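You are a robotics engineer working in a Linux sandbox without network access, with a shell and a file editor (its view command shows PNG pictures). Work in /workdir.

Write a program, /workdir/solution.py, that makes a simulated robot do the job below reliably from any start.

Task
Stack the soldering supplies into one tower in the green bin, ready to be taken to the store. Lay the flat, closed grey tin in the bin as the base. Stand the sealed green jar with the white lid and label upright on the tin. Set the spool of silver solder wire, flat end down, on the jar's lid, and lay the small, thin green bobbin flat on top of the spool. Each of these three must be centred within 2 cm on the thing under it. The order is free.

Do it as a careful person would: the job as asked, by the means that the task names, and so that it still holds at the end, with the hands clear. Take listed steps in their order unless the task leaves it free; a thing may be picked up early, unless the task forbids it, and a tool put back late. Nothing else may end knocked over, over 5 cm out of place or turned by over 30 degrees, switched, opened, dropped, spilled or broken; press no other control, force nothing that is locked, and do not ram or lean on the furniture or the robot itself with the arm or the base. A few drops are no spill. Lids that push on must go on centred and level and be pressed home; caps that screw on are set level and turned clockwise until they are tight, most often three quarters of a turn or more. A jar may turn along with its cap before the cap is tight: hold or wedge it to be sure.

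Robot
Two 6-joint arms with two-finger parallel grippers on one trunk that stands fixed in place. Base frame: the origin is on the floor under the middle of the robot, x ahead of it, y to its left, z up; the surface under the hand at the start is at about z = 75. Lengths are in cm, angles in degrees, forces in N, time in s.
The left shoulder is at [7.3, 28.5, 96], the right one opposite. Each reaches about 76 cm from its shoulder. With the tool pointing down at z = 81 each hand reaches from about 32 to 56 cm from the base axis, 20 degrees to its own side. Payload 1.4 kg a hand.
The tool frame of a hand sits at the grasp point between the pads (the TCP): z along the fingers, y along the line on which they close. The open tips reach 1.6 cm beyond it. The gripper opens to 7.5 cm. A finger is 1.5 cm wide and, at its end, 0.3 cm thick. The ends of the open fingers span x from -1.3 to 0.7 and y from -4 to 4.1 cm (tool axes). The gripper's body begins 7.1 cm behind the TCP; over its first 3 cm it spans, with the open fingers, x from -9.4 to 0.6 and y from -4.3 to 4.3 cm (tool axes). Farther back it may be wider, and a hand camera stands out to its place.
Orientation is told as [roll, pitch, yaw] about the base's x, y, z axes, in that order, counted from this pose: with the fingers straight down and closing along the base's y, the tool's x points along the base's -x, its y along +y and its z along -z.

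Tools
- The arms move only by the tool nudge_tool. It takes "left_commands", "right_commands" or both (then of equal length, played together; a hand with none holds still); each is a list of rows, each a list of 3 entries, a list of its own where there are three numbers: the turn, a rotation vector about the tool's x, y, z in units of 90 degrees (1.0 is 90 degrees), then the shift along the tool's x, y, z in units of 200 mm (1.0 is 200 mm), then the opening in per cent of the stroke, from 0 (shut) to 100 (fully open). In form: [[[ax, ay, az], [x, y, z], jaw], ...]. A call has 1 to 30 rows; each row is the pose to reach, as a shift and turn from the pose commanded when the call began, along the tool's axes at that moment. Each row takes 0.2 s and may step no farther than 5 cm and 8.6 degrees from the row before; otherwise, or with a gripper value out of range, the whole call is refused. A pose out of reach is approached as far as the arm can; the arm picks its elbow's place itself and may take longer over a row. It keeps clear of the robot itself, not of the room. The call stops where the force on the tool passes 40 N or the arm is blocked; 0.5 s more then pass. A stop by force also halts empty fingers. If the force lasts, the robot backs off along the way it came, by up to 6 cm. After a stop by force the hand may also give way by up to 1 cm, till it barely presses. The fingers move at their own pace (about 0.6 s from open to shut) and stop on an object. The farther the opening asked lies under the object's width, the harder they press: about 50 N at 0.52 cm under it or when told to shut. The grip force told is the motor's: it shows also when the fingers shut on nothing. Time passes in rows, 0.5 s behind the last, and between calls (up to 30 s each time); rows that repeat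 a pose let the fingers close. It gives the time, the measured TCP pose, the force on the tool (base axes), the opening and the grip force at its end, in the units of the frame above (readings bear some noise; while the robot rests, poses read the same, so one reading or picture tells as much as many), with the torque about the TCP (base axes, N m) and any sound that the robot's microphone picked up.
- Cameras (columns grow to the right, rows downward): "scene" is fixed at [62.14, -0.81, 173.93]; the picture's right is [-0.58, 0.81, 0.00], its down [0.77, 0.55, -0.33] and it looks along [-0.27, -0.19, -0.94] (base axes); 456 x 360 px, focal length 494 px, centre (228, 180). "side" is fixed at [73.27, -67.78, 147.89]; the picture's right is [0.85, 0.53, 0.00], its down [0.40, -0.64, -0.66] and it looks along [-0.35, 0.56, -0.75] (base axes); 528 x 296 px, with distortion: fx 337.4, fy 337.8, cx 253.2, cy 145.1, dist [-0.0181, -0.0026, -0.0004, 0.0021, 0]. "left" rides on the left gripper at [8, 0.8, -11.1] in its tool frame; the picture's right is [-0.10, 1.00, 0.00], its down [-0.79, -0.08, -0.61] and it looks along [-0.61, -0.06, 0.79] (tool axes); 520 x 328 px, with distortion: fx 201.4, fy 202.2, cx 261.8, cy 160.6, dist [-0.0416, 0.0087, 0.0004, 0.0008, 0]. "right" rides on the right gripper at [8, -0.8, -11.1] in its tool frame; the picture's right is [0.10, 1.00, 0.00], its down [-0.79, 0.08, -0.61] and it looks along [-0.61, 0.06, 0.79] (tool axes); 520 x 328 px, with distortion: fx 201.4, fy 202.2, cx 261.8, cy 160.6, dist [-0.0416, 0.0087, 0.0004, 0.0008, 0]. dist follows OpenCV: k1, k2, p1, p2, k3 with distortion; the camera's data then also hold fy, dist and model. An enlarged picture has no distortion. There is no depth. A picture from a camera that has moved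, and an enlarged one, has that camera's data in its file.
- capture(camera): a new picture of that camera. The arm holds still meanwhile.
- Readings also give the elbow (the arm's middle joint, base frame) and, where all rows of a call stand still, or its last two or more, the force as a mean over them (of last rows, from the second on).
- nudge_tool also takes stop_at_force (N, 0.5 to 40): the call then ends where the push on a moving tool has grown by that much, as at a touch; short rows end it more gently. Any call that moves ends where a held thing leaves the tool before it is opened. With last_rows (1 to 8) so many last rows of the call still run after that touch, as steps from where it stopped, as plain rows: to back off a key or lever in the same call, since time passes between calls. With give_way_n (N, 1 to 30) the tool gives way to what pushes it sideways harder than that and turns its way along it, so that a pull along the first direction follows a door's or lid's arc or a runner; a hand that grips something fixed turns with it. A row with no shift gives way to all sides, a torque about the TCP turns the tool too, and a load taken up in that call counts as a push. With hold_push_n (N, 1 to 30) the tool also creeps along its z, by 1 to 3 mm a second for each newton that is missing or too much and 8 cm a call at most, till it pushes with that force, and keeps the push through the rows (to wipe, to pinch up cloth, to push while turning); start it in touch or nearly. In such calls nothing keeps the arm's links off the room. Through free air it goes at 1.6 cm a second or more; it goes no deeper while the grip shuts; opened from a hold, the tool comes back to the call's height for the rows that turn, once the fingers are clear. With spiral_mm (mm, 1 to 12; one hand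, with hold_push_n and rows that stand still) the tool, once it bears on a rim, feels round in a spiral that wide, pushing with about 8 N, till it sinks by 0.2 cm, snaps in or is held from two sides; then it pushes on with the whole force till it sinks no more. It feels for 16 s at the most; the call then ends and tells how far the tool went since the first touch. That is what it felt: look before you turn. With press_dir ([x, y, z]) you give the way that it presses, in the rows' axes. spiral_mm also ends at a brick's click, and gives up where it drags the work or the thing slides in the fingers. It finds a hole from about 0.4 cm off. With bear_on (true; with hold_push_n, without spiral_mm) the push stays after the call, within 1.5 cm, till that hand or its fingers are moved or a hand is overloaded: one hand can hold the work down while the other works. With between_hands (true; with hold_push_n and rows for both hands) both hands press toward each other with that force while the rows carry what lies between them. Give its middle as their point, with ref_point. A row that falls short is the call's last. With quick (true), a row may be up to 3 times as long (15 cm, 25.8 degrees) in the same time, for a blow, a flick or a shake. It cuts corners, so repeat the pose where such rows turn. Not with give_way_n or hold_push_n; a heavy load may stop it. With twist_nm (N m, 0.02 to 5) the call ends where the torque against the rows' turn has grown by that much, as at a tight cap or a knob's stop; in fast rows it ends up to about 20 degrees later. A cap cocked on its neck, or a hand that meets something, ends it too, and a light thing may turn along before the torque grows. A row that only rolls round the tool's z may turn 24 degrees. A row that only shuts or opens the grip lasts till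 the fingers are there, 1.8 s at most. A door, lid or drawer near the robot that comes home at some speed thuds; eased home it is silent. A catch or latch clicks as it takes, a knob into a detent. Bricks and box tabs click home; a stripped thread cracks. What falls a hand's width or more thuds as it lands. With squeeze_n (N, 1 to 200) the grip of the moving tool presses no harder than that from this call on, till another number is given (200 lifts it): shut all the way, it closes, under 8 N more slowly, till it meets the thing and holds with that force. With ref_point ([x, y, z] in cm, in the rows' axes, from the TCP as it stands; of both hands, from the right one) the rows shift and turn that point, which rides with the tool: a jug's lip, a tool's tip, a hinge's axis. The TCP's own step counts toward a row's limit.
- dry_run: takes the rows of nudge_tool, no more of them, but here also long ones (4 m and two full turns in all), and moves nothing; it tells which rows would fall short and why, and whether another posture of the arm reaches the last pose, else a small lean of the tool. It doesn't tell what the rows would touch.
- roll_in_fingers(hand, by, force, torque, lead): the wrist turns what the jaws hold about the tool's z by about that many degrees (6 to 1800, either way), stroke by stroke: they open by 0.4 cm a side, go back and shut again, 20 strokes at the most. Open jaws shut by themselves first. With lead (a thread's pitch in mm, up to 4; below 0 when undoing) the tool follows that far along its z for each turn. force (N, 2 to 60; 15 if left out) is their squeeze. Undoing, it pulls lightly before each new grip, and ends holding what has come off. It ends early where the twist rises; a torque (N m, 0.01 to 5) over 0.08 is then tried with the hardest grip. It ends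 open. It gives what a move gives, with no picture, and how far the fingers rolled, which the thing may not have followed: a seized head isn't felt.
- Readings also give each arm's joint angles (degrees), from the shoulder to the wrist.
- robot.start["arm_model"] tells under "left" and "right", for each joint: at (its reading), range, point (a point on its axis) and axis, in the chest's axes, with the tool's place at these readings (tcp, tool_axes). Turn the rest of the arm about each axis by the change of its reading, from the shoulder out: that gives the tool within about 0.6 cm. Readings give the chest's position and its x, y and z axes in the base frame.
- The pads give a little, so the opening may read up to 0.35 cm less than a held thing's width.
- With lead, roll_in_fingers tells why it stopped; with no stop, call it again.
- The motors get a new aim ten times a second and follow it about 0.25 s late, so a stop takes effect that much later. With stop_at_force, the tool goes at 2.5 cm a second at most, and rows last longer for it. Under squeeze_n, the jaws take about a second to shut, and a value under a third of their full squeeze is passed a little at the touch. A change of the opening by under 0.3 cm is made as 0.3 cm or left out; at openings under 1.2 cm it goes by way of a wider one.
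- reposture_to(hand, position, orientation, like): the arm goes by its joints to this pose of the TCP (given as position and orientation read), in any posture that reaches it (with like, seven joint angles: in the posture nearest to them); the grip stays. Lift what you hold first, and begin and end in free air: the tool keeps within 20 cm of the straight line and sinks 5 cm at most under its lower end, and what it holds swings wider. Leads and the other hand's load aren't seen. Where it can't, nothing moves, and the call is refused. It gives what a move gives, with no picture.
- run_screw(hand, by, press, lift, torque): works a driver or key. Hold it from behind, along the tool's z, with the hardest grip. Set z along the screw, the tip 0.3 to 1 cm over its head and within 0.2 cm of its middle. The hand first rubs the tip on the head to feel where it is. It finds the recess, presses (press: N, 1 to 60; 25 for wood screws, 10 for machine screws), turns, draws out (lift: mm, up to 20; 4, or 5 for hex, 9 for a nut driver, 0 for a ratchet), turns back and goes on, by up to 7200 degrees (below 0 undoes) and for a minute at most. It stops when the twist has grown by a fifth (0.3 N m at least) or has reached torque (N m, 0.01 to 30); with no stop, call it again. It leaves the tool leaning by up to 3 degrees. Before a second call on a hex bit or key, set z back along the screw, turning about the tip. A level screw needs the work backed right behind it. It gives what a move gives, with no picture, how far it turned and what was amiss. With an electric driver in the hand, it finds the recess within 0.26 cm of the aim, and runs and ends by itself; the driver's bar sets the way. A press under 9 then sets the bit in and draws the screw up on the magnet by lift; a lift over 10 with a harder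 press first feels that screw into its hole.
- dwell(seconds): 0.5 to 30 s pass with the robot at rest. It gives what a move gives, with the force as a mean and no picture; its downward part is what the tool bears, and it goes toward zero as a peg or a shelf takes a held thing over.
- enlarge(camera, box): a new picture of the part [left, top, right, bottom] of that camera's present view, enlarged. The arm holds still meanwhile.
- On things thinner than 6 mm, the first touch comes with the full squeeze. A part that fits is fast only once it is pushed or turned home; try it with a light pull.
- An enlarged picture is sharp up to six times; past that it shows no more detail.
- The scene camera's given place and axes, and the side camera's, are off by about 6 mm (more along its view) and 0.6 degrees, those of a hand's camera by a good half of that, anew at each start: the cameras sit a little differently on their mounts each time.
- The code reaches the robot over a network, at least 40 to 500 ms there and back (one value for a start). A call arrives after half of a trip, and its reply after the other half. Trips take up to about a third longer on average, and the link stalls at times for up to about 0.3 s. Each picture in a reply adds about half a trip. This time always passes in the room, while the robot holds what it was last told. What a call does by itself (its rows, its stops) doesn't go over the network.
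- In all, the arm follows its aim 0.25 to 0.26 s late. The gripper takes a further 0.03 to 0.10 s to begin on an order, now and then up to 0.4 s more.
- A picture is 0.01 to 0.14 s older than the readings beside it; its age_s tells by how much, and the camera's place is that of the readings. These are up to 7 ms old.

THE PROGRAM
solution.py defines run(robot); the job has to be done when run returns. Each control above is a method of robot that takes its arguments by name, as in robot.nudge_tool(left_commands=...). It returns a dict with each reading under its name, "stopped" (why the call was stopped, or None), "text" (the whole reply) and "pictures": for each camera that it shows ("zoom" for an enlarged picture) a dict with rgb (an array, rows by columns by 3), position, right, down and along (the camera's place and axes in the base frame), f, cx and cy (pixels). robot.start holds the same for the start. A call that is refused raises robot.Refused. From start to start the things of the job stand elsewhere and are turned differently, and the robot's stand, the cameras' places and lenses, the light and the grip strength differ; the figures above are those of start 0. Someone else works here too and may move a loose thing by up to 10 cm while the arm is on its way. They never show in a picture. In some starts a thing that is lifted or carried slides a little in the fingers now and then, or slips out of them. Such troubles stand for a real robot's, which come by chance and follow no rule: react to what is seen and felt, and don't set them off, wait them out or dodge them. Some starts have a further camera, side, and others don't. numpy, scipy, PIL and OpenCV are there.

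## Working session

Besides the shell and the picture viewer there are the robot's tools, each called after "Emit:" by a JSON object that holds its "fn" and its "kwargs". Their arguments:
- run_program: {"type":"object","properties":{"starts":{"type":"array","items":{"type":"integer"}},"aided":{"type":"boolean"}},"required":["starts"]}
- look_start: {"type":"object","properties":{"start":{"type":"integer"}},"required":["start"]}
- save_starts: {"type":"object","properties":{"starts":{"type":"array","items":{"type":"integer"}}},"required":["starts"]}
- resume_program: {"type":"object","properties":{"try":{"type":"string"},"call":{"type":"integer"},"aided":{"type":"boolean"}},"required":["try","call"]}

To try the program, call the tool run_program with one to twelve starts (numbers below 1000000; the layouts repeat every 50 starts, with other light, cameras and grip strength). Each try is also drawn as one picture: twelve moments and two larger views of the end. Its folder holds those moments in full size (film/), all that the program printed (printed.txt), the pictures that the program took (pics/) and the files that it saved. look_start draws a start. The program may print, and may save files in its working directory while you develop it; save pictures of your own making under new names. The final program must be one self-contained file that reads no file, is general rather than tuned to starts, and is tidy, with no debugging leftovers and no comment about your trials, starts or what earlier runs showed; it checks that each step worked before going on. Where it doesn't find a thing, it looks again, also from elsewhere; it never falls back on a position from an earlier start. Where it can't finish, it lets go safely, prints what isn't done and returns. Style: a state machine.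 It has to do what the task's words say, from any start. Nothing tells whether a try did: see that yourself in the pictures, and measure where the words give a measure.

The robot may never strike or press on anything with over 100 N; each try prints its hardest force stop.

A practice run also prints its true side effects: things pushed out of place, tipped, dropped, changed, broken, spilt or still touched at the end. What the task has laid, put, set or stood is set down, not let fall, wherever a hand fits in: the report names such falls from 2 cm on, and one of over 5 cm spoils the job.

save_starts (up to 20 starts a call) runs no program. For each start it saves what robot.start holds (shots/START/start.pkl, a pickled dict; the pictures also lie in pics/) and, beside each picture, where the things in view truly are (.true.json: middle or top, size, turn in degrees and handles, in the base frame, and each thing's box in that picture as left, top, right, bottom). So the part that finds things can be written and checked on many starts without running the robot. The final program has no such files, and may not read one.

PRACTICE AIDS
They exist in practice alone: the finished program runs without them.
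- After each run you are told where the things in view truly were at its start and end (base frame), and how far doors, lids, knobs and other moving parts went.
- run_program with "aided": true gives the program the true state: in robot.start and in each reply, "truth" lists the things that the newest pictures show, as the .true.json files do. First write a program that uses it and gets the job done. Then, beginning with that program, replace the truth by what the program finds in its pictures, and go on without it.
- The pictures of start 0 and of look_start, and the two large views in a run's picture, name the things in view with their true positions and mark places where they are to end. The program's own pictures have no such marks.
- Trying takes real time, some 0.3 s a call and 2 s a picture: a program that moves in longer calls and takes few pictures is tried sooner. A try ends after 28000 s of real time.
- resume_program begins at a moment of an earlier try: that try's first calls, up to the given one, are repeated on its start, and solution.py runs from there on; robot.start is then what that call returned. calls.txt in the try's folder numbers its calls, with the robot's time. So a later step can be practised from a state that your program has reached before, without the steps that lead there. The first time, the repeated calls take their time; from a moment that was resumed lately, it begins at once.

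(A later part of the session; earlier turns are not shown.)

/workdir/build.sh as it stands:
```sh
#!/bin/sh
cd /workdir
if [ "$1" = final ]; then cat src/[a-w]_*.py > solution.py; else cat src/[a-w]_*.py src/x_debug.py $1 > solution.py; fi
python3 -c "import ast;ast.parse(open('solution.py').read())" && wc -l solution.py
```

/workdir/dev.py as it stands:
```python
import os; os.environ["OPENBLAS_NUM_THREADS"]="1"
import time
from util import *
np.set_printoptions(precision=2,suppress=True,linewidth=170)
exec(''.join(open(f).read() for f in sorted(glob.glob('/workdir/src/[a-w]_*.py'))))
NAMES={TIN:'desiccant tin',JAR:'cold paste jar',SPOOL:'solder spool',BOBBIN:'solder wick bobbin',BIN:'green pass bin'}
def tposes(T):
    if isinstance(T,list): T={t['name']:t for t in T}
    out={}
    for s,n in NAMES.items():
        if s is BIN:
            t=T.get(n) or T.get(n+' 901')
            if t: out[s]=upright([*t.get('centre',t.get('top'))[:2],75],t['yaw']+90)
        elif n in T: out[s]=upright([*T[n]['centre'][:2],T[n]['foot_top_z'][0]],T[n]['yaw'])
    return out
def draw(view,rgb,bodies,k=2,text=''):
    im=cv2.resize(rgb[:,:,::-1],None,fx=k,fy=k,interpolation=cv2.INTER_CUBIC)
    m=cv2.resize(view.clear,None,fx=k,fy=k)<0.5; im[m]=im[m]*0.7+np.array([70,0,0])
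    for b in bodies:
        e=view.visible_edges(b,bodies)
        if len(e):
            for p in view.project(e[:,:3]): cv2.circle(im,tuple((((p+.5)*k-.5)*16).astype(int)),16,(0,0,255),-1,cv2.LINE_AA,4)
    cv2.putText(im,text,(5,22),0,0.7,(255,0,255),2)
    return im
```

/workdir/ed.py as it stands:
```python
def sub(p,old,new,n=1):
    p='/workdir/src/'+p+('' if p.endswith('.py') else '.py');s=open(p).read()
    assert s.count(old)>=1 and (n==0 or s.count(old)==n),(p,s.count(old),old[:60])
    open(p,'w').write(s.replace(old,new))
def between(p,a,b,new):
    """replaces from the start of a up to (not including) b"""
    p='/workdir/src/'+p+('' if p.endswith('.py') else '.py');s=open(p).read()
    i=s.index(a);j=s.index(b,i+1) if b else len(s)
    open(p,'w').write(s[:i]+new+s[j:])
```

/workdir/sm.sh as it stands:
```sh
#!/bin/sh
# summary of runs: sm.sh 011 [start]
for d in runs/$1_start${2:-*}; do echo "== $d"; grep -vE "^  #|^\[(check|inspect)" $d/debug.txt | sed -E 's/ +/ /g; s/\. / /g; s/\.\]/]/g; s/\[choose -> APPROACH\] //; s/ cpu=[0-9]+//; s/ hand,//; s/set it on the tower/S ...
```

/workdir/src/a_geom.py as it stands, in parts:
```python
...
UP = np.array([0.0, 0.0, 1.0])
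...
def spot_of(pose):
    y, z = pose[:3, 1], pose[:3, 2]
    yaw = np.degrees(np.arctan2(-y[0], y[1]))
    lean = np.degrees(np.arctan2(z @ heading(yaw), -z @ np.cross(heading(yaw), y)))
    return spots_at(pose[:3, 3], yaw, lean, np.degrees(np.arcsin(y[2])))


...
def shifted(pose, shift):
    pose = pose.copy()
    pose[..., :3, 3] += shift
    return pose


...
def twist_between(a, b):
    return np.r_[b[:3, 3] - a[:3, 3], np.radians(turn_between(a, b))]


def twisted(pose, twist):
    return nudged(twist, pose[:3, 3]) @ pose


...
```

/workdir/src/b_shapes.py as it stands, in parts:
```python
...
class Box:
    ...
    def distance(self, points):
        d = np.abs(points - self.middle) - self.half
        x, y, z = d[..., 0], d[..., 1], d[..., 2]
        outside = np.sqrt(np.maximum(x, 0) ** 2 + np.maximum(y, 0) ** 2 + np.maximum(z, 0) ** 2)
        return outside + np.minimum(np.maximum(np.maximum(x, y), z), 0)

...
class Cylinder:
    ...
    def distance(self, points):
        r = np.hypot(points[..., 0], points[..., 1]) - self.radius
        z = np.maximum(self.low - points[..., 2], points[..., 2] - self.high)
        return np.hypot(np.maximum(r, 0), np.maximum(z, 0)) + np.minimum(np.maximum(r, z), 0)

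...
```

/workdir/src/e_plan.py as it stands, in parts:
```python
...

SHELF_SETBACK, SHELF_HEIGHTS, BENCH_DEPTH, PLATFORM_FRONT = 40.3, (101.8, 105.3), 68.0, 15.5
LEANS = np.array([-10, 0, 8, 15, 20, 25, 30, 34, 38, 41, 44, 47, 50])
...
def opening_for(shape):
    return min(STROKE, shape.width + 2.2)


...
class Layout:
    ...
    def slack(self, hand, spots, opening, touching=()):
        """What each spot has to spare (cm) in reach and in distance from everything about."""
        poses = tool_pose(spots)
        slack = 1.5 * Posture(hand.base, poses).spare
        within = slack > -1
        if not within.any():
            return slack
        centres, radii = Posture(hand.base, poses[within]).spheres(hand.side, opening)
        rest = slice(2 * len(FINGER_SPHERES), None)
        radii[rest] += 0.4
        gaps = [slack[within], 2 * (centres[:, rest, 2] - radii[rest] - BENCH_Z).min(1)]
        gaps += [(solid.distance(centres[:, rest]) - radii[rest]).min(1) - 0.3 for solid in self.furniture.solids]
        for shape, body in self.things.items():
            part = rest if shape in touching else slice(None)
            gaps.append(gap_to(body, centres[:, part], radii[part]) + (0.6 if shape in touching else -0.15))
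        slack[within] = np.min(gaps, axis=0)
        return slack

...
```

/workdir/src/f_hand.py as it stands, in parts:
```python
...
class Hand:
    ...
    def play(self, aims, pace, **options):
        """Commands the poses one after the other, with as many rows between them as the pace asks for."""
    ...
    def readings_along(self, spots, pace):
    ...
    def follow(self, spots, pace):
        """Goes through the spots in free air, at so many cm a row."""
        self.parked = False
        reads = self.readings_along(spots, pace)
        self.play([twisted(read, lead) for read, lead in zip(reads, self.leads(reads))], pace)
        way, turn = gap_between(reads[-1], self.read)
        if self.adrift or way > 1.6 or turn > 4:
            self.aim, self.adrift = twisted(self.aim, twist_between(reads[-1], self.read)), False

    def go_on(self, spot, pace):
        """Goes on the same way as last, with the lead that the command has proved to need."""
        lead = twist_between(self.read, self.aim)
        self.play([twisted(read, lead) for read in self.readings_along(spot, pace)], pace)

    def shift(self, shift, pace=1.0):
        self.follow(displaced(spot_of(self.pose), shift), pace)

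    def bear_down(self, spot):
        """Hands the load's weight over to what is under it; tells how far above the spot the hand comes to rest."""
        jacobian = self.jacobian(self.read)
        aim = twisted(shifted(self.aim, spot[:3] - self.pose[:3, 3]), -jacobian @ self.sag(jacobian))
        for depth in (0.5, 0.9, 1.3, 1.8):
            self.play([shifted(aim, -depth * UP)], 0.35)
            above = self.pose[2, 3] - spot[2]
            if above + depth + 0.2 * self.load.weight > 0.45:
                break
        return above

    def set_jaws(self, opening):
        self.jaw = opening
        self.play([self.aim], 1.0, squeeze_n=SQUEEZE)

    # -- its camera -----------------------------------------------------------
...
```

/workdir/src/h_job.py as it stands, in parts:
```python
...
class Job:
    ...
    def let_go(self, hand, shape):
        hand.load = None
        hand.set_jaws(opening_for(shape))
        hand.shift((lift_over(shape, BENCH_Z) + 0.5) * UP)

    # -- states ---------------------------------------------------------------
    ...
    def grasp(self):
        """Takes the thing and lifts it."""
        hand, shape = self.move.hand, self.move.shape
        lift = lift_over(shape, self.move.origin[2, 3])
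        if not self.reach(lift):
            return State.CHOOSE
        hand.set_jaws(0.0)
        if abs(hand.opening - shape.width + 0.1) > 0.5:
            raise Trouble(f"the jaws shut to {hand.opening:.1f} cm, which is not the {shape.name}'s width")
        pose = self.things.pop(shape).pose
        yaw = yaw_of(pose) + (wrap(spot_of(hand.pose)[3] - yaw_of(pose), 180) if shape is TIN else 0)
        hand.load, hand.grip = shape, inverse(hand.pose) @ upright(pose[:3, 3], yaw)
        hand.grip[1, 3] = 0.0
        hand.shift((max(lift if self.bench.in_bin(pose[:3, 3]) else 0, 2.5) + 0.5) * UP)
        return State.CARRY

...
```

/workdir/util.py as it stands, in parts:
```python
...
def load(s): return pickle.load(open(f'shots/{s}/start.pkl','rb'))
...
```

```bash
cd /workdir && for d in runs/01[1-4]_start*; do f=$d/debug.txt; [ -f $f ] || f=$d/printed.txt; grep "to(" $f | sed -E "s|^ +#([0-9]+) .* (\[[^]]*\]) err (\[[^]]*\]) ([0-9.]+).*|${d##*start} \1 \2 \3 \4|" ; done | tr -d '[]' | python3 -c "
import sys,numpy as np
np.set_printoptions(precision=1,suppress=True,linewidth=200)
A=np.array([[float(x) for x in l.split()] for l in sys.stdin]);print(len(A));n=np.linalg.norm(A[:,8:11],axis=1);print(A[(n>0.9)&(A[:,0]!=61)])"; grep -n "tip" src/b_shapes.py; sed -n '/^TIN/,$p' src/b_shapes.py | head -60
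```

```text
2202
[[  1.   12.   74.5 -12.4  80.  117.9  -0.  -52.    0.3   0.1   0.9   1.2]
 [  1.   13.   74.5 -12.4  78.7 117.9  -0.  -52.    0.9   0.2   2.1   2.4]
 [  1.  215.   58.    3.3  87.8 -11.7  48.6   0.    0.1  -0.    1.    0.7]
 [  1.  217.   57.6   3.3  88.  -11.7  50.9   0.   -0.2   0.1  -1.1   1.7]
 [  1.  254.   57.7   3.5  86.6 -27.2  38.    0.    0.2  -0.1   1.    0.9]
 [  1.  289.   56.6   3.1  92.7  33.1  44.    0.   -0.9   0.5   0.    0.7]
 [  1.  299.   58.4   2.1  91.5  31.5  44.    0.   -0.7   0.6  -0.5   0.6]
 [  1.  302.   58.4   2.   87.8  31.5  51.3   0.    0.1  -0.    1.2   0.9]
 [  1.  312.   57.2   1.3  92.7  31.4  44.    0.   -0.8   0.4  -1.5   1.5]
 [  1.  314.   58.1   1.8  90.7  31.4  44.    0.    0.3   0.2   1.6   1.9]
 [  1.  322.   58.2   2.   91.6  31.5  43.8   0.    0.2   0.2   1.    1. ]
 [  1.  327.   58.1   1.9  87.4  31.5  51.6   0.   -0.1   0.   -1.3   0.7]
 [  1.  340.   58.1   2.1  89.   31.6  44.    0.   -0.2  -0.   -1.2   0.6]
 [  1.  397.   58.3   2.1  86.7  31.6  51.3   0.    0.1   0.1   1.2   0.9]
 [  2.  132.   52.7 -10.4  90.   22.8  21.3   0.   -0.1   0.1  -0.9   1. ]
 [  3.  173.   55.9  10.   80.6   2.2  35.9   0.1  -0.6  -0.7  -0.1   2.5]
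 [ 21.   45.   57.5  -9.1  83.4  53.6  24.7   0.   -0.7   0.1  -0.8   1.2]
 [ 21.   47.   57.4  -9.1  82.9  53.6  24.7   0.    0.4   0.1   1.    1.3]
 [ 21.   76.   57.1  -9.   86.2  22.5  25.3  -0.1  -0.5  -0.3  -0.8   0.4]
 [ 21.   77.   56.2  -9.4  89.9  22.3  25.    0.   -0.6  -0.3  -1.7   1.4]
 [ 21.   79.   35.7  10.2  85.   53.6  30.    0.    0.4  -0.3   0.9   1.4]
 [ 21.   81.   36.2  11.   82.7  53.6  30.    0.    0.5   0.3   1.5   2. ]
 [ 21.   95.   56.4  -9.6  86.6  22.2  33.3   0.    0.1   0.    1.    1.2]
 [ 21.  115.   56.   -9.7  90.4  22.1  25.7   0.   -0.2  -0.2  -1.    1.4]
 [ 31.   19.   56.9  -2.4  80.3   4.1  35.6  -0.2   1.    0.1   0.    1.4]
 [ 31.   28.   77.4 -17.1  79.8 -92.2   0.   60.    0.3   0.2   1.3   1.8]
 [ 31.   29.   77.4 -17.1  78.5 -92.2   0.   60.    1.1   0.3   2.5   3.4]
 [ 31.   33.   78.4 -17.   82.8 -93.1  -1.5  63.2  -0.2  -0.1  -0.9   0.8]
 [ 31.   55.   73.9 -14.2  78.5 122.3   0.  -60.    0.3   0.    0.9   0.5]
 [ 35.   25.   43.4  -0.6  79.1  38.2  39.1   0.   -0.2  -0.2  -1.    1.2]
 [ 35.   57.   68.8 -22.1  76.7 -62.1  -0.   52.1   0.8  -0.9  -0.4   1.9]
 [ 35.   63.   74.4 -14.6  80.  -95.3   0.   52.    0.   -0.3   1.    3.5]
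 [ 35.   64.   74.4 -14.6  78.7 -95.3   0.   52.    1.    0.    2.    2.9]
 [ 35.   68.   75.4 -14.6  82.7 -96.7  -1.3  54.8  -0.   -0.1   1.    3.5]
 [ 35.   71.   26.  -50.   95.  -35.    5.    0.   -1.4   0.4  -2.2   3.1]
 [ 31.   34.   77.3 -17.7  76.4 118.2   0.  -60.    0.6   0.1   1.2   2.2]
 [ 31.   62.   56.7 -13.4  76.7 -10.4  40.    0.1   1.   -0.1   0.    1.8]
 [ 31.  126.   58.8   5.6  84.8  17.6  38.1   0.   -0.6   0.1  -2.4   2.4]
 [ 31.  130.   58.3   5.4  80.4  17.6  37.9   0.    0.1  -0.1   1.2   1.3]
 [ 31.  144.   57.    5.4  80.8   4.6  38.    0.    0.4  -0.1   1.3   1.2]
 [ 31.  148.   57.8   5.8  86.1  17.4  37.9   0.   -0.3  -0.3  -0.8   1. ]
 [ 31.  154.   58.1   5.5  81.5   5.4  37.4   0.    0.3  -0.1   1.4   1.7]
 [ 31.  198.   57.    5.7  89.9 -25.5  34.4   0.   -0.    0.2  -0.9   0.6]
 [  5.   51.   77.3 -17.3  79.8 111.1   0.  -60.    0.2   0.3   1.    0.9]
 [  5.   54.   77.  -17.3  78.1 114.4  -0.  -60.   -0.1  -0.2  -1.    0.6]
 [  5.   70.   68.4 -26.   77.   71.2   0.5 -52.3   0.4   1.2  -0.7   1.6]
 [  5.  102.   57.3   6.6  82.7   3.3  46.1   0.   -0.1  -0.2  -1.9   2.1]
 [  5.  104.   57.3   6.6  77.3   3.3  46.1   0.    0.2   0.2   1.2   1.6]
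 [ 57.   44.   55.2   4.   83.3  48.8  29.2   0.   -0.2  -0.2  -1.3   1.4]
 [ 57.   78.   38.4  15.8  81.4  57.1  34.    0.    0.3   0.6   0.7   1.3]
 [ 63.   59.   51.   -2.1  81.3 -35.5  24.7   0.2   0.1   0.   -1.    0.5]
 [ 63.  138.   35.3  -3.5  85.  -47.9  25.    0.   -0.3  -0.2  -0.9   0.7]
 [ 63.  145.   35.4  -3.5  81.4 -47.9  24.8  -0.    0.1  -0.1  -1.    0.1]
 [ 63.  149.   55.3   4.   84.9 -27.1  24.8   0.   -0.4   0.1  -1.1   1.4]
 [ 63.  153.   55.3   4.   80.5 -27.1  24.6   0.    0.1   0.    1.    0.9]
 [ 63.  156.   55.    4.1  86.  -27.2  25.   -0.1  -0.1   0.1  -0.9   0.6]
 [ 63.  157.   51.8   5.8  89.9 -27.1  25.    0.   -0.4   0.2  -1.    1.4]
 [ 63.  230.   48.5  10.1  80.4   6.3  31.7   0.3  -0.9   0.3  -0.    1.3]
 [ 63.  231.   56.1   8.6  80.4   6.3  31.7   0.3  -0.8  -0.6  -0.1   2.5]
 [ 65.   26.   54.3 -10.6  79.2  64.   18.2   0.    0.2   0.1   0.9   0.9]]
98:    tip = 0.0  # height of the fingertips over its foot when it is gripped
134:    name, height, width, radius, period, tip, weight = "jar", 6.3, 6.2, 3.1, 0, 1.7, 5.4
161:    name, height, width, radius, label, tip, weight = "spool", 4.0, 5.8, 2.93, (1.8, 1.0), 1.2, 2.7
197:    floor, inner, search, tip = 0.4, np.array([9.6, 7.1]), (0.5, 10, 5), 3.9
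TIN, JAR, SPOOL, BOBBIN, BIN, TRAY, FINGERS = Tin(), Jar(), Spool(), Bobbin(), Bin(), Tray(), Fingers()
TOWER = [TIN, JAR, SPOOL, BOBBIN]
```

```bash
cd /workdir && python3 - <<'E'
from ed import *
sub('f_hand','''        if self.adrift or way > 1.6 or turn > 4:
            self.aim, self.adrift = twisted(self.aim, twist_between(reads[-1], self.read)), False

    def go_on(self, spot, pace):
        """Goes on the same way as last, with the lead that the command has proved to need."""
        lead = twist_between(self.read, self.aim)
        self.play([twisted(read, lead) for read in self.readings_along(spot, pace)], pace)
''','''        if self.adrift or way > 1.6 or turn > 4:
            self.fall_short_of(reads[-1])

    def go_on(self, spot, pace):
        """Goes on the same way as last, with the lead that the command has proved to need."""
        lead, reads = twist_between(self.read, self.aim), self.readings_along(spot, pace)
        self.play([twisted(read, lead) for read in reads], pace)
        if self.adrift:
            self.fall_short_of(reads[-1])

    def fall_short_of(self, read):
        """The robot's command stays behind by as much as the arm could not follow."""
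        self.aim, self.adrift = twisted(self.aim, twist_between(read, self.read)), False
''')
sub('f_hand','''            if above + depth + 0.2 * self.load.weight > 0.45:
                break
        return above
''','''            if above + depth + 0.2 * self.load.weight > 0.45:
                break
        return above

    def relax(self):
        """Stops pressing, so that the fingertips drag nothing along as they open."""
        self.play([shifted(self.read, 0.1 * UP)], 0.5)
''')
sub('h_job','''        if abs(hand.opening - shape.width + 0.1) > 0.5:
''','''        if abs(hand.opening - shape.width + 0.1) > 0.5:
            hand.bad_spots.append(spot_of(hand.pose))
''')
sub('h_job','''        hand.load = None
        hand.set_jaws(opening_for(shape))
''','''        hand.load = None
        hand.relax()
        hand.set_jaws(opening_for(shape))
''')
sub('e_plan','''(solid.distance(centres[:, rest]) - radii[rest]).min(1) - 0.3 for''','''(solid.distance(centres) - radii).min(1) - 0.3 for''')
sub('e_plan','68.0, 15.5','68.0, 16.2')
E
./build.sh && timeout 550 python3 t_plan.py 8 11 12 15 18 25 27 30 36 38 40 43 45 46
```

```text
2050 solution.py
8 7s RELAY(-8,2) tin r l41 c10|tin l l25 c2|jar l l20 c0|spo l l20 c1|bob l l20 c0
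11 1s tin l l20 c3|jar l l20 c0|spo l l20 c0|bob l l20 c1
12 1s tin l l20 c2|jar l l20 c0|spo l l20 c3|bob l l20 c0
15 1s tin r l20 c2|jar r l20 c0|spo r l20 c0|bob r l20 c0
18 9s RELAY(-10,1) tin r l47 c10|tin l l20 c2|jar l l20 c0|spo l l20 c1|bob l l20 c0
25 7s RAKE(-1,-4) tin r l40 c7|tin l l30 c3|jar l l25 c0|spo l l25 c0|bob l l25 c0
27 3s RELAY(-3,4) tin r l20 c5|tin l l20 c1|jar l l20 c0|spo l l20 c0|bob l l20 c0
30 3s RELAY(-1,5) tin r l20 c6|tin l l20 c1|jar l l20 c0|spo l l20 c0|bob l l20 c0
36 1s tin l l20 c3|jar l l20 c0|spo l l20 c1|bob l l20 c0
38 2s RELAY(-9,-7) tin r l34 c7|tin l l20 c2|jar l l20 c0|spo l l20 c0|bob l l20 c0
40 0s tin l l25 c3|jar l l25 c0|spo l l25 c0|bob l l25 c0
43 1s tin r l20 c1|jar l l8 c1|spo l l0 c4|bob l l20 c0
45 2s RELAY(-2,4) tin r l34 c6|tin l l20 c2|jar l l20 c0|spo l l20 c1|bob l l20 c4
46 13s RELAY(-1,8) jar r l20 c14|tin r l50 c9|jar r l25 c0|spo r l25 c0|bob r l25 c1
```

```bash
cd /workdir && python3 - <<'E'
from ed import *
sub('f_hand','''                break
        return above

    def relax(self):
        """Stops pressing, so that the fingertips drag nothing along as they open."""
        self.play([shifted(self.read, 0.1 * UP)], 0.5)
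''','''                break
        self.play([shifted(aim, (above + 0.4) * UP)], 0.6)  # fingertips that press would drag the support as they open
        return above
''')
sub('h_job','''        hand.relax()
''','')
E
./build.sh
```

```text
2046 solution.py
```

Emit:
{"fn": "run_program", "kwargs": {"starts": [61,62,58,43,45,25,17,22], "aided": true}}

```text
start 61: the program ran to its end; ended at 187 s after 107 calls; force stops 0; side effects: none; picture: runs/016_start61/film.png
truly, at the start (base frame, cm): desiccant tin middle [45.3, -3.0, 75.7], turned 31.0 degrees; green pass bin 901 top [50.0, 22.2, 75.4], turned -86.0 degrees; cold paste jar middle [32.0, 20.2, 78.0], turned -30.0 degrees; solder spool middle [33.1, 35.2, 77.0], turned -90.0 degrees; solder wick bobbin middle [23.7, -3.9, 75.4], turned -162.0 degrees; lid middle [32.0, 20.2, 80.6], turned -30.0 degrees; green pass bin middle [50.0, 22.2, 78.0], turned -86.0 degrees; small transformer middle [45.3, 53.8, 77.7], turned -88.0 degrees; pin headers box middle [45.0, -70.0, 78.0], turned -60.0 degrees; black antistatic tray middle [45.0, 57.2, 76.2], turned -83.0 degrees; small transformer middle [44.8, 60.7, 77.7], turned -79.0 degrees
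truly, at the end (base frame, cm): desiccant tin middle [48.5, 22.0, 76.1], turned -56.0 degrees; green pass bin 901 top [50.0, 22.2, 75.4], turned -86.0 degrees; cold paste jar middle [48.1, 22.4, 79.8], turned -3.0 degrees; solder spool middle [47.8, 21.7, 85.1], turned -128.0 degrees; solder wick bobbin middle [48.1, 21.8, 87.6], turned -16.0 degrees; small transformer middle [45.3, 53.8, 77.7], turned -88.0 degrees; small transformer middle [44.8, 60.7, 77.7], turned -79.0 degrees; black antistatic tray middle [45.0, 57.2, 76.2], turned -83.0 degrees; pin headers box middle [45.0, -70.0, 78.0], turned -60.0 degrees; lid middle [48.1, 22.4, 82.4], turned -3.0 degrees; green pass bin middle [50.0, 22.2, 78.0], turned -86.0 degrees
The tower stands in the bin.

start 62: the program ran to its end; ended at 208 s after 107 calls; force stops 0; side effects: none; picture: runs/016_start62/film.png
truly, at the start (base frame, cm): desiccant tin middle [35.9, 13.1, 75.7], turned -54.0 degrees; green pass bin 901 top [50.0, 29.6, 75.4], turned -86.0 degrees; cold paste jar middle [32.0, 27.6, 78.0], turned -30.0 degrees; solder spool middle [23.8, 36.9, 77.0], turned 157.0 degrees; solder wick bobbin middle [32.8, 2.6, 75.4], turned -85.0 degrees; lid middle [32.0, 27.6, 80.6], turned -30.0 degrees; green pass bin middle [50.0, 29.6, 78.0], turned -86.0 degrees; small transformer middle [45.3, 61.2, 77.7], turned -88.0 degrees; black antistatic tray middle [45.0, 64.6, 76.2], turned -83.0 degrees; small transformer middle [44.8, 68.1, 77.7], turned -79.0 degrees
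truly, at the end (base frame, cm): desiccant tin middle [48.3, 29.6, 76.1], turned 4.0 degrees; green pass bin 901 top [50.0, 29.6, 75.4], turned -86.0 degrees; cold paste jar middle [48.1, 29.7, 79.8], turned -11.0 degrees; solder spool middle [48.0, 29.6, 85.1], turned 77.0 degrees; solder wick bobbin middle [48.0, 29.7, 87.6], turned -41.0 degrees; small transformer middle [45.3, 61.2, 77.7], turned -88.0 degrees; pin headers box middle [45.0, -65.0, 78.0], turned -60.0 degrees; black antistatic tray middle [45.0, 64.6, 76.2], turned -83.0 degrees; small transformer middle [44.8, 68.1, 77.7], turned -79.0 degrees; lid middle [48.1, 29.7, 82.4], turned -11.0 degrees; green pass bin middle [50.0, 29.6, 78.0], turned -86.0 degrees
The tower stands in the bin.

start 58: the program ran to its end; ended at 225 s after 137 calls; force stops 0; side effects: none; picture: runs/016_start58/film.png
truly, at the start (base frame, cm): desiccant tin middle [57.0, -10.2, 75.7], turned 42.0 degrees; green pass bin 901 top [50.0, 12.3, 75.4], turned -86.0 degrees; cold paste jar middle [32.0, 10.3, 78.0], turned -30.0 degrees; solder spool middle [26.6, 29.0, 77.0], turned -57.0 degrees; solder wick bobbin middle [34.1, -6.7, 75.4], turned -68.0 degrees; lid middle [32.0, 10.3, 80.6], turned -30.0 degrees; green pass bin middle [50.0, 12.3, 78.0], turned -86.0 degrees; small transformer middle [45.3, 43.9, 77.7], turned -88.0 degrees; black antistatic tray middle [45.0, 47.3, 76.2], turned -83.0 degrees; small transformer middle [44.8, 50.8, 77.7], turned -79.0 degrees; pin headers box middle [45.0, -70.0, 78.0], turned -60.0 degrees
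truly, at the end (base frame, cm): desiccant tin middle [48.5, 12.4, 76.1], turned 65.0 degrees; green pass bin 901 top [50.0, 12.3, 75.4], turned -86.0 degrees; cold paste jar middle [48.4, 12.8, 79.8], turned -15.0 degrees; solder spool middle [48.4, 12.7, 85.1], turned -17.0 degrees; solder wick bobbin middle [48.4, 12.8, 87.6], turned -37.0 degrees; small transformer middle [44.8, 50.8, 77.7], turned -79.0 degrees; small transformer middle [45.3, 43.9, 77.7], turned -88.0 degrees; black antistatic tray middle [45.0, 47.3, 76.2], turned -83.0 degrees; pin headers box middle [45.0, -70.0, 78.0], turned -60.0 degrees; lid middle [48.4, 12.8, 82.4], turned -15.0 degrees
The tower stands in the bin.

start 43: the program ran to its end; ended at 159 s after 106 calls; force stops 0; side effects: none; picture: runs/016_start43/film.png
truly, at the start (base frame, cm): desiccant tin middle [30.7, -27.8, 75.7], turned 56.0 degrees; green pass bin 901 top [41.9, 0.0, 75.4], turned -86.0 degrees; cold paste jar middle [23.9, -2.0, 78.0], turned -30.0 degrees; solder spool middle [22.6, 11.7, 77.0], turned 102.0 degrees; solder wick bobbin middle [29.7, -18.5, 75.4], turned -178.0 degrees; lid middle [23.9, -2.0, 80.6], turned -30.0 degrees; green pass bin middle [41.9, 0.0, 78.0], turned -86.0 degrees; small transformer middle [37.2, 31.6, 77.7], turned -88.0 degrees; black antistatic tray middle [36.9, 35.0, 76.2], turned -83.0 degrees; small transformer middle [36.7, 38.5, 77.7], turned -79.0 degrees
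truly, at the end (base frame, cm): desiccant tin middle [42.2, 0.0, 76.1], turned 64.0 degrees; green pass bin 901 top [42.1, -0.1, 75.4], turned -86.0 degrees; cold paste jar middle [42.2, -0.1, 79.8], turned -44.0 degrees; solder spool middle [42.3, -0.3, 85.1], turned 4.0 degrees; solder wick bobbin middle [42.4, -0.2, 87.6], turned -179.0 degrees; small transformer middle [36.7, 38.5, 77.7], turned -79.0 degrees; black antistatic tray middle [36.9, 35.0, 76.2], turned -83.0 degrees; small transformer middle [37.2, 31.6, 77.7], turned -88.0 degrees; pin headers box middle [45.0, -75.0, 78.0], turned -60.0 degrees
The tower stands in the bin.

start 45: the program ran to its end; ended at 224 s after 145 calls; force stops 0; side effects: none; picture: runs/016_start45/film.png
truly, at the start (base frame, cm): desiccant tin middle [51.2, -4.2, 75.7], turned 67.0 degrees; green pass bin 901 top [50.0, 19.4, 75.4], turned -86.0 degrees; cold paste jar middle [32.0, 17.4, 78.0], turned -30.0 degrees; solder spool middle [29.4, 35.6, 77.0], turned 106.0 degrees; solder wick bobbin middle [23.1, -5.6, 75.4], turned -147.0 degrees; lid middle [32.0, 17.4, 80.6], turned -30.0 degrees; small transformer middle [45.3, 51.0, 77.7], turned -88.0 degrees; green pass bin middle [50.0, 19.4, 78.0], turned -86.0 degrees; black antistatic tray middle [45.0, 54.4, 76.2], turned -83.0 degrees; small transformer middle [44.8, 57.9, 77.7], turned -79.0 degrees; pin headers box middle [45.0, -70.0, 78.0], turned -60.0 degrees
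truly, at the end (base frame, cm): desiccant tin middle [48.3, 19.1, 76.1], turned -56.0 degrees; green pass bin 901 top [50.0, 19.4, 75.4], turned -86.0 degrees; cold paste jar middle [48.1, 19.4, 79.8], turned -3.0 degrees; solder spool middle [47.8, 19.5, 85.1], turned 34.0 degrees; solder wick bobbin middle [47.9, 19.7, 87.6], turned 169.0 degrees; small transformer middle [45.3, 51.0, 77.7], turned -88.0 degrees; small transformer middle [44.8, 57.9, 77.7], turned -79.0 degrees; black antistatic tray middle [45.0, 54.4, 76.2], turned -83.0 degrees; pin headers box middle [45.0, -70.0, 78.0], turned -60.0 degrees; lid middle [48.1, 19.4, 82.4], turned -3.0 degrees; green pass bin middle [50.0, 19.4, 78.0], turned -86.0 degrees
GRASP: the tin is not under the hand
The tower stands in the bin.

start 25: the program ran to its end; ended at 197 s after 122 calls; force stops 0; side effects: none; picture: runs/016_start25/film.png
truly, at the start (base frame, cm): desiccant tin middle [54.1, -2.7, 75.7], turned 119.0 degrees; green pass bin 901 top [50.0, 20.7, 75.4], turned -86.0 degrees; cold paste jar middle [32.0, 18.7, 78.0], turned -30.0 degrees; solder spool middle [38.7, 34.7, 77.0], turned 87.0 degrees; solder wick bobbin middle [24.6, 2.6, 75.4], turned -23.0 degrees; lid middle [32.0, 18.7, 80.6], turned -30.0 degrees; green pass bin middle [50.0, 20.7, 78.0], turned -86.0 degrees; small transformer middle [45.3, 52.3, 77.7], turned -88.0 degrees; pin headers box middle [45.0, -70.0, 78.0], turned -60.0 degrees; black antistatic tray middle [45.0, 55.7, 76.2], turned -83.0 degrees; small transformer middle [44.8, 59.2, 77.7], turned -79.0 degrees
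truly, at the end (base frame, cm): desiccant tin middle [50.4, 20.7, 76.1], turned 174.0 degrees; green pass bin 901 top [50.0, 20.7, 75.4], turned -86.0 degrees; cold paste jar middle [50.1, 20.8, 79.8], turned -20.0 degrees; solder spool middle [50.0, 20.9, 85.1], turned 142.0 degrees; solder wick bobbin middle [50.0, 21.1, 87.6], turned 33.0 degrees; small transformer middle [45.3, 52.3, 77.7], turned -88.0 degrees; small transformer middle [44.8, 59.2, 77.7], turned -79.0 degrees; black antistatic tray middle [45.0, 55.7, 76.2], turned -83.0 degrees; pin headers box middle [45.0, -70.0, 78.0], turned -60.0 degrees; lid middle [50.1, 20.8, 82.4], turned -20.0 degrees; green pass bin middle [50.0, 20.7, 78.0], turned -86.0 degrees
The tower stands in the bin.

start 17: the program ran to its end; ended at 240 s after 143 calls; force stops 0; side effects: none; picture: runs/016_start17/film.png
truly, at the start (base frame, cm): desiccant tin middle [61.8, -5.4, 75.7], turned -97.0 degrees; green pass bin 901 top [55.0, 12.5, 75.4], turned -86.0 degrees; cold paste jar middle [37.0, 10.5, 78.0], turned -30.0 degrees; solder spool middle [35.2, 26.6, 77.0], turned -6.0 degrees; solder wick bobbin middle [41.9, -9.6, 75.4], turned -104.0 degrees; lid middle [37.0, 10.5, 80.6], turned -30.0 degrees; green pass bin middle [55.0, 12.5, 78.0], turned -86.0 degrees; small transformer middle [50.3, 44.1, 77.7], turned -88.0 degrees; black antistatic tray middle [50.0, 47.5, 76.2], turned -83.0 degrees; small transformer middle [49.8, 51.0, 77.7], turned -79.0 degrees; pin headers box middle [50.0, -75.0, 78.0], turned -60.0 degrees
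truly, at the end (base frame, cm): desiccant tin middle [53.4, 12.5, 76.1], turned 124.0 degrees; cold paste jar middle [53.2, 12.9, 79.8], turned -18.0 degrees; solder spool middle [53.1, 12.7, 85.1], turned -19.0 degrees; solder wick bobbin middle [52.9, 12.8, 87.6], turned -76.0 degrees; small transformer middle [49.8, 51.0, 77.7], turned -79.0 degrees; small transformer middle [50.3, 44.1, 77.7], turned -88.0 degrees; black antistatic tray middle [50.0, 47.5, 76.2], turned -83.0 degrees; pin headers box middle [50.0, -75.0, 78.0], turned -60.0 degrees
The tower stands in the bin.

start 22: the program ran to its end; ended at 324 s after 163 calls; force stops 0; side effects: none; picture: runs/016_start22/film.png
truly, at the start (base frame, cm): desiccant tin middle [64.0, 1.3, 75.7], turned 51.0 degrees; green pass bin 901 top [55.0, 18.7, 75.4], turned -86.0 degrees; cold paste jar middle [37.0, 16.7, 78.0], turned -30.0 degrees; solder spool middle [30.8, 33.4, 77.0], turned -146.0 degrees; solder wick bobbin middle [44.8, -8.1, 75.4], turned -102.0 degrees; lid middle [37.0, 16.7, 80.6], turned -30.0 degrees; green pass bin middle [55.0, 18.7, 78.0], turned -86.0 degrees; small transformer middle [50.3, 50.3, 77.7], turned -88.0 degrees; black antistatic tray middle [50.0, 53.7, 76.2], turned -83.0 degrees; small transformer middle [49.8, 57.2, 77.7], turned -79.0 degrees; pin headers box middle [50.0, -75.0, 78.0], turned -60.0 degrees
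truly, at the end (base frame, cm): desiccant tin middle [55.5, 18.6, 76.1], turned -56.0 degrees; green pass bin 901 top [55.0, 18.7, 75.4], turned -86.0 degrees; cold paste jar middle [55.4, 18.9, 79.8], turned -19.0 degrees; solder spool middle [55.1, 18.0, 85.1], turned 149.0 degrees; solder wick bobbin middle [55.0, 18.1, 87.6], turned -69.0 degrees; small transformer middle [50.3, 50.3, 77.7], turned -88.0 degrees; small transformer middle [49.8, 57.2, 77.7], turned -79.0 degrees; black antistatic tray middle [50.0, 53.7, 76.2], turned -83.0 degrees; pin headers box middle [50.0, -75.0, 78.0], turned -60.0 degrees; lid middle [55.4, 18.9, 82.4], turned -19.0 degrees
GRASP: the tin is not under the hand
The tower stands in the bin.
```

```bash
cd /workdir && ls runs/016_start22; W=170 ./sm.sh 016 45; W=170 ./sm.sh 016 22; for s in 45 22; do grep -B7 -A6 "not under" runs/016_start$s/debug.txt | sed -E 's/ +/ /g' | cut -c1-230; done; for s in 61 22; do tail -32 runs/016_start$s/debug.txt | grep -vE "to\(" | sed -E 's/ +/ /g' | cut -c1-250; done
```

```text
calls.txt
debug.txt
film
film.png
log.pkl
pics
printed.txt
solution.py
== runs/016_start45
[survey -> CHOOSE] t=23 front 19.5 bin[49.2 19.1 75 ] tin[50.4 -4.6 75 ] spo[28.1 34.5 75 ] bob[22.1 -6.6 75 ] jar[30.9 16.3 75 ] tra[44.1 50.3 75 ] mounts [[7.86, 1.03, 
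right tin: RELAY t=23 cost 7.0 take [50 -5 77 67 30 0] leave [48 0 77 -9 30 0]
GRASP: the tin is not under the hand
[survey -> CHOOSE] t=43 front 19.5 bin[49 19 75] tin[ 50.4 -13 75 ] spo[28.4 34.6 75 ] bob[22.1 -6.6 75 ] jar[31.1 16.8 75 ] tra[44.1 51.2 75 ] mounts [[7.86, 1.03, -10.6
right tin: RELAY t=43 cost 8.5 take [ 50 -14 77 67 34 0] leave [ 48 -4 77 -13 34 0]
left tin: STACK t=82 cost 2.3 take [ 48 -4 77 -13 20 0] leave [ 47 19 77 -55 20 0]
left jar: STACK t=122 cost 0.1 take [ 31 17 78 -40 20 0] leave [ 47 19 80 -14 20 0]
left spool: STACK t=154 cost 0.5 take [28 34 78 58 20 0] leave [ 47 19 86 -14 20 0]
left bobbin: STACK t=186 cost 5.4 take [ 22 -6 77 -49 -10 0] leave [ 47 19 89 -104 -10 0]
The tower stands in the bin.
== runs/016_start22
[survey -> CHOOSE] t=31 front 24.2 bin[54.3 18.6 75 ] tin[63.4 1.3 75 ] bob[44.2 -8.1 75 ] spo[30.1 33.3 75 ] tra[49.4 54.5 75 ] jar[36.2 16.5 75 ] mounts [[8.21, 0.62, -
left tin: RAKE t=31 cost 13.1 take [ 67 5 77 -96 0 52] leave [ 63 1 77 -96 0 52]
right tin: RELAY t=65 cost 8.9 take [59 -3 77 37 41 0] leave [52 0 77 -7 41 0]
[approach -> CHOOSE] t=83
right tin: RELAY t=83 cost 9.6 take [59 -4 77 49 44 0] leave [52 0 77 -7 44 0]
left tin: STACK t=124 cost 2.9 take [53 0 77 -7 25 0] leave [54 19 77 4 25 0]
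GRASP: the tin is not under the hand
[survey -> CHOOSE] t=154 front 24.2 bin[54.3 18.7 75 ] bob[44.3 -8.3 75 ] spo[30.1 33.3 75 ] tra[49.4 54.5 75 ] jar[36.1 16.5 75 ] tin[53.3 -5.4 75 ] mounts [[8.21, 0.62,
left tin: STACK t=154 cost 5.3 take [53 -5 77 -8 30 0] leave [ 54 19 77 -56 30 0]
left jar: STACK t=198 cost 0.2 take [ 36 17 78 -24 25 0] leave [ 54 19 80 -13 25 0]
left spool: STACK t=240 cost 0.7 take [30 33 78 53 25 0] leave [ 54 19 86 -13 25 0]
left bobbin: STACK t=279 cost 0.1 take [ 44 -8 77 -45 25 0] leave [ 54 19 89 -13 25 0]
The tower stands in the bin.
right hand, tin: put it down at a better place
[choose -> APPROACH] t=23 cpu=5 cost 7.0 take [50. -5. 77. 67. 30. 0.] leave [48. 0. 77. -9. 30. 0.]
 #12 r to(1) [46.6 -7. 85. 66.6 30. 0. ] err [0.2 0.2 0.1] 0.5 lead [-0.1 0.2 -0.3] [0. 0.2 0.5]
 #13 look [ 0. -0.5 -0.4] [-0.3 -0. 0.6] bin m0.97 s0.6 e-1.0,-0.3 | tin m0.90 s1.0 e-0.8,-0.5 | spo m0.64 s0.8 e-1.0,-1.4 | jar m0.83 s1.0 e-1.0,-0.7 | tra m1.00 s0.2
 #14 r to(1) [50.2 -5.2 80.1 67.3 30. 0. ] err [0.1 0.2 0.1] 0.4 lead [-0. 0.1 -0.4] [0.1 0.4 0. ]
 #15 r to(1) [50.2 -5.2 78.8 67.3 30. 0. ] err [0.2 0.2 0.2] 0.6 lead [-0.2 -0.1 -0.7] [-0.2 0.9 -0. ]
 #16 look [0. 0. 0.] [ 0. -0.1 -0.1] bin m0.99 s0.5 e-1.1,-0.3 | tin? m0.07 s1.0 e-0.7,+7.7 | spo m0.55 s0.6 e-1.0,-1.4 | jar m0.83 s1.0 e-1.0,-0.6
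GRASP: the tin is not under the hand
 #18 jaws 7.5 -> 7.50 F0.0 z79.07
 #19 r to(1) [47.8 -6.4 81.1 67.2 30.5 -0.5] err [-0.1 -0.1 -0.2] 0.4 lead [0.2 0. 0.6] [ 0.4 -1. 0.2]
 #20 jaws 7.5 -> 7.50 F0.0 z80.80
 #21 look [-0.1 0. -0. ] [-0.1 0.2 0.2] bin m0.98 s0.5 e-1.0,-0.4 | tin m0.98 s0.7 e-0.7,-0.6 | spo? m0.35 s0.4 e-1.0,-1.4 | jar m0.87 s1.0 e-0.9,-0.6
 #22 r to(2) [ 26. -50. 95. -35. 5. 0.] err [ 0. 0.1 -0.1] 0.4 lead [-0.1 -0.3 -0. ] [ 0.1 0.3 -0.6]
 #24 look [0.1 0.3 0. ] [-0.2 -0. 0.1] bin m0.86 s1.0 e-1.1,-0.8 | tin m0.96 s1.0 e-0.8,-0.6 | spo m0.64 s1.0 e-0.9,-1.0 | bob m0.91 s1.0 e-0.7,-0.7 | jar m0.80 s1.0 e-0.9,-0.9 | tra m0.84 s0.9
[choose -> APPROACH] t=124 cpu=27 cost 2.9 take [53. 0. 77. -7. 25. 0.] leave [54. 19. 77. 4. 25. 0.]
 #52 r to(1) [ 26. -50. 95. -35. 5. 0.] err [-0. 0.1 -0.1] 0.5 lead [ 0.1 -0.2 -0. ] [ 0.4 -0.2 -0.1]
 #53 l to(1) [52.1 0.8 85. -6.8 25. 0. ] err [-0. -0. 0.1] 0.4 lead [-0.1 0. -0.5] [ 1. 0.4 -0.5]
 #54 look [ 0. -0. -0.1] [-0.7 0.5 -0.7] bin m1.00 s0.5 e-0.7,-0.1 | bob m1.00 s0.4 e-0.6,-0.2 | tin m0.94 s1.0 e-0.6,-0.1
 #55 l to(1) [52.9 0.3 80.1 -6.8 25. 0. ] err [ 0.2 -0.1 0.1] 0.5 lead [-0.1 -0.1 -0.5] [0.4 0.1 0.1]
 #56 l to(1) [52.9 0.3 78.8 -6.8 25. 0. ] err [ 0.1 -0.1 0.3] 0.4 lead [-0.2 -0. -0.8] [0.6 0.5 0.1]
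 #57 look [ 0. -0. 0.] [ 0.1 -0.1 -0. ] bin m0.98 s0.4 e-0.7,-0.1 | bob m0.92 s0.7 e-0.6,-0.2 | tin? m0.25 s1.0 e-0.4,+5.4
GRASP: the tin is not under the hand
 #59 jaws 7.5 -> 7.50 F0.1 z79.18
 #60 l to(1) [53. 0.1 81.2 -6.8 25.5 -0. ] err [-0.1 0. -0.2] 0.2 lead [ 0.3 -0.3 1.2] [-0.6 -1. 0.1]
 #61 jaws 7.5 -> 7.50 F0.0 z80.97
 #62 look [-0. 0. -0.1] [0. 0.1 0. ] bin m0.97 s0.4 e-0.7,-0.0 | bob m0.98 s0.6 e-0.5,-0.2 | tin m0.94 s0.9 e-0.4,-0.2
 #63 l to(2) [26. 50. 95. 35. 5. 0.] err [-0. -0. -0.1] 0.3 lead [ 0. 0.1 -0. ] [-0.4 0. 0. ]
 #65 look [ 0.1 -0.1 -0.2] [-0.4 0.1 -0.2] bin m0.85 s1.0 | bob m0.95 s1.0 e-0.6,-0.2 | spo m0.66 s1.0 e-0.6,-0.1 | tra m1.00 s0.6 | jar m0.84 s1.0 e-0.7,-0.2 | tin m0.91 s1.0 e-0.5,-0.1
 #81 look [-0.1 0. -0. ] [ 0. 0.2 -0. ] bin m0.89 s0.7 e-1.1,-0.7 | tra? m0.40 s0.2 | tin m0.85 s0.3 e-0.9,-0.7 | jar? m0.00 s0.4 e-0.8,-0.7 | spo m0.98 s1.0 e-0.8,-0.7
[check -> CHOOSE] t=141 cpu=9 tin[47.6 21.3 75.4] jar[47.3 21.7 76.8] spo[47.2 21.7 83.1]
left hand, bobbin: set it on the tower
[choose -> APPROACH] t=141 cpu=9 cost 4.6 take [ 23. -4. 77. -156. 41. 0.] leave [ 47. 22. 89. -11. 41. 0.]
 #83 look [ 0.5 0. -0.1] [-0.1 -0.3 0. ] bob m0.97 s1.0 e-1.0,-0.7
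 #86 look [ 0. 0. -0.] [ 0. -0. -0.] bob m0.97 s1.0 e-1.0,-0.7
 #90 jaws 0.0 -> 4.29 F37.1 z76.72
 #93 look [-0.3 -0.4 0.1] [-0.3 0.2 -0.3] bin m0.97 s0.5 e-1.1,-0.7 | tin? m0.00 s0.1 e-0.9,-0.6 | jar? m0.00 s0.1 e-0.7,-0.7 | spo m0.92 s1.0 e-0.8,-0.7 | HELD m0.97 tilt0 e-0.6,-0.7,-0.0 tt1
 #96 look [ 0. 0. -0.] [ 0.1 -0. 0. ] bin m0.97 s0.4 e-1.1,-0.7 | jar? m0.00 s0.2 e-0.8,-0.7 | spo m0.97 s1.0 e-0.8,-0.7 | HELD m0.97 tilt1 e-0.7,-0.8,-0.0 tt2
 #100 down [0.37 0.03 0.06] [0.1 1.1 0.2]
 #101 jaws 6.5 -> 6.50 F0.1 z88.79
 #104 look [0.1 0.2 0.2] [0. 0. 0.] bin m0.94 s0.7 e-1.1,-0.7 | tra? m0.00 s0.1 | tin? m0.84 s0.1 e-0.8,-0.6 | jar? m0.00 s0.4 e-0.7,-0.7 | spo m0.91 s0.7 e-0.7,-0.6 | bob m1.00 s0.7 e-0.6,-0.6
[check -> CHOOSE] t=181 cpu=10 tin[47.7 21.4 75.4] jar[47.4 21.7 76.8] spo[47.1 21.1 83.1] bob[47.5 21.2 87.1]
 #107 look [ 0.3 0.1 -0.6] [-0.3 0. 0.1] bin m0.97 s1.0 e-0.9,-0.7 | tra m1.00 s0.7 | tin m0.91 s0.5 e-0.9,-0.6 | jar? m0.00 s0.4 e-0.6,-0.7 | spo? m0.00 s0.7 e-0.6,-0.6 | bob m1.00 s1.0 e-0.7,-0.5
 #107 look [-0.2 -0.5 -0.2] [-0.2 0.3 0.1] bin m0.85 s0.6 e-0.7,-0.6 | tin? m0.00 s0.5 e-0.6,-0.5 | jar? m0.00 s0.6 e-0.3,-0.6 | spo m0.91 s0.7 e-0.7,-0.6 | bob m0.73 s0.8 e-0.7,-0.6
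[inspect -> FINISH] t=186 cpu=10 tin[47.7 21.4 75.4] jar[47.4 21.7 76.8] spo[47.1 21.1 83.1] bob[47.5 21.2 87.1]
The tower stands in the bin.
 #136 look [-0.1 -0.1 0. ] [-0.2 0.3 -0.1] bin m0.96 s0.6 e-0.9,-0.1 | bob m0.97 s0.5 e-0.5,-0.2 | tin m0.88 s0.2 e-0.8,-0.0 | jar? m0.00 s0.5 e-0.7,-0.1 | spo m0.96 s1.0 e-0.7,-0.1
[check -> CHOOSE] t=279 cpu=33 tin[54.7 18.6 75.4] jar[54.7 18.8 76.8] spo[54.5 18.7 83.1]
left hand, bobbin: set it on the tower
[choose -> APPROACH] t=279 cpu=33 cost 0.1 take [ 44. -8. 77. -45. 25. 0.] leave [ 54. 19. 89. -13. 25. 0.]
 #138 look [0.2 0.1 0. ] [ 0. -0.5 0. ] bob m0.95 s1.0 e-0.6,-0.2
 #141 look [ 0. -0. -0.] [ 0. -0. -0.] bob m0.96 s1.0 e-0.6,-0.2
 #145 jaws 0.0 -> 4.28 F33.5 z76.84
 #148 look [-0.2 -0.2 0.1] [-0.2 0.4 -0.3] bin m0.95 s0.5 e-0.9,-0.1 | tin m0.90 s0.2 e-0.7,+0.0 | jar? m0.00 s0.4 e-0.8,-0.1 | spo m0.96 s0.9 e-0.7,-0.1 | HELD m0.97 tilt2 e-0.4,+0.1,-0.2 tt1
 #151 look [ 0. 0. -0.] [ 0.1 -0.1 0.1] bin m0.90 s0.5 e-0.9,-0.1 | tin m0.93 s0.2 e-0.7,-0.0 | jar? m0.00 s0.5 e-0.8,-0.1 | spo m0.90 s0.8 e-0.7,-0.1 | HELD m1.00 tilt0 e-0.6,-0.1,-0.1 tt1
 #156 down [-0.06 -0.03 -0.07] [ 0.2 -0.2 -0. ]
 #157 jaws 6.5 -> 6.47 F0.1 z88.84
 #160 look [ 0. 0.2 -0. ] [0.1 0.1 0.1] bin m0.92 s0.6 e-0.9,-0.1 | tin m0.82 s0.2 e-0.7,-0.0 | jar? m0.00 s0.4 e-0.8,-0.1 | spo m0.93 s0.7 e-0.6,-0.0 | bob m0.97 s1.0 e-0.6,-0.0
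[check -> CHOOSE] t=318 cpu=35 tin[54.8 18.6 75.4] jar[54.6 18.8 76.8] spo[54.5 18. 83.1] bob[54.4 18.1 87.1]
 #163 look [ 0.2 -0.1 -0.4] [-0.2 0.2 -0.5] bin m0.88 s1.0 | tra m1.00 s0.6 | tin m0.95 s0.5 e-0.7,+0.0 | jar? m0.00 s0.5 e-0.7,-0.1 | spo? m0.00 s0.8 e-0.5,-0.0 | bob m0.62 s1.0 e-0.6,+0.0
 #163 look [-0.4 0.2 -0.1] [0.2 0.5 0.3] bin m0.89 s0.9 | tra m0.96 s1.0 | tin? m0.00 s0.3 e-0.7,-0.1 | jar? m0.00 s0.6 e-0.6,-0.2 | spo? m0.00 s0.8 e-0.5,-0.1 | bob m0.95 s0.8 e-0.7,+0.0
[inspect -> FINISH] t=323 cpu=35 tin[54.8 18.6 75.4] jar[54.6 18.8 76.8] spo[54.5 18. 83.1] bob[54.4 18.1 87.1]
The tower stands in the bin.
```

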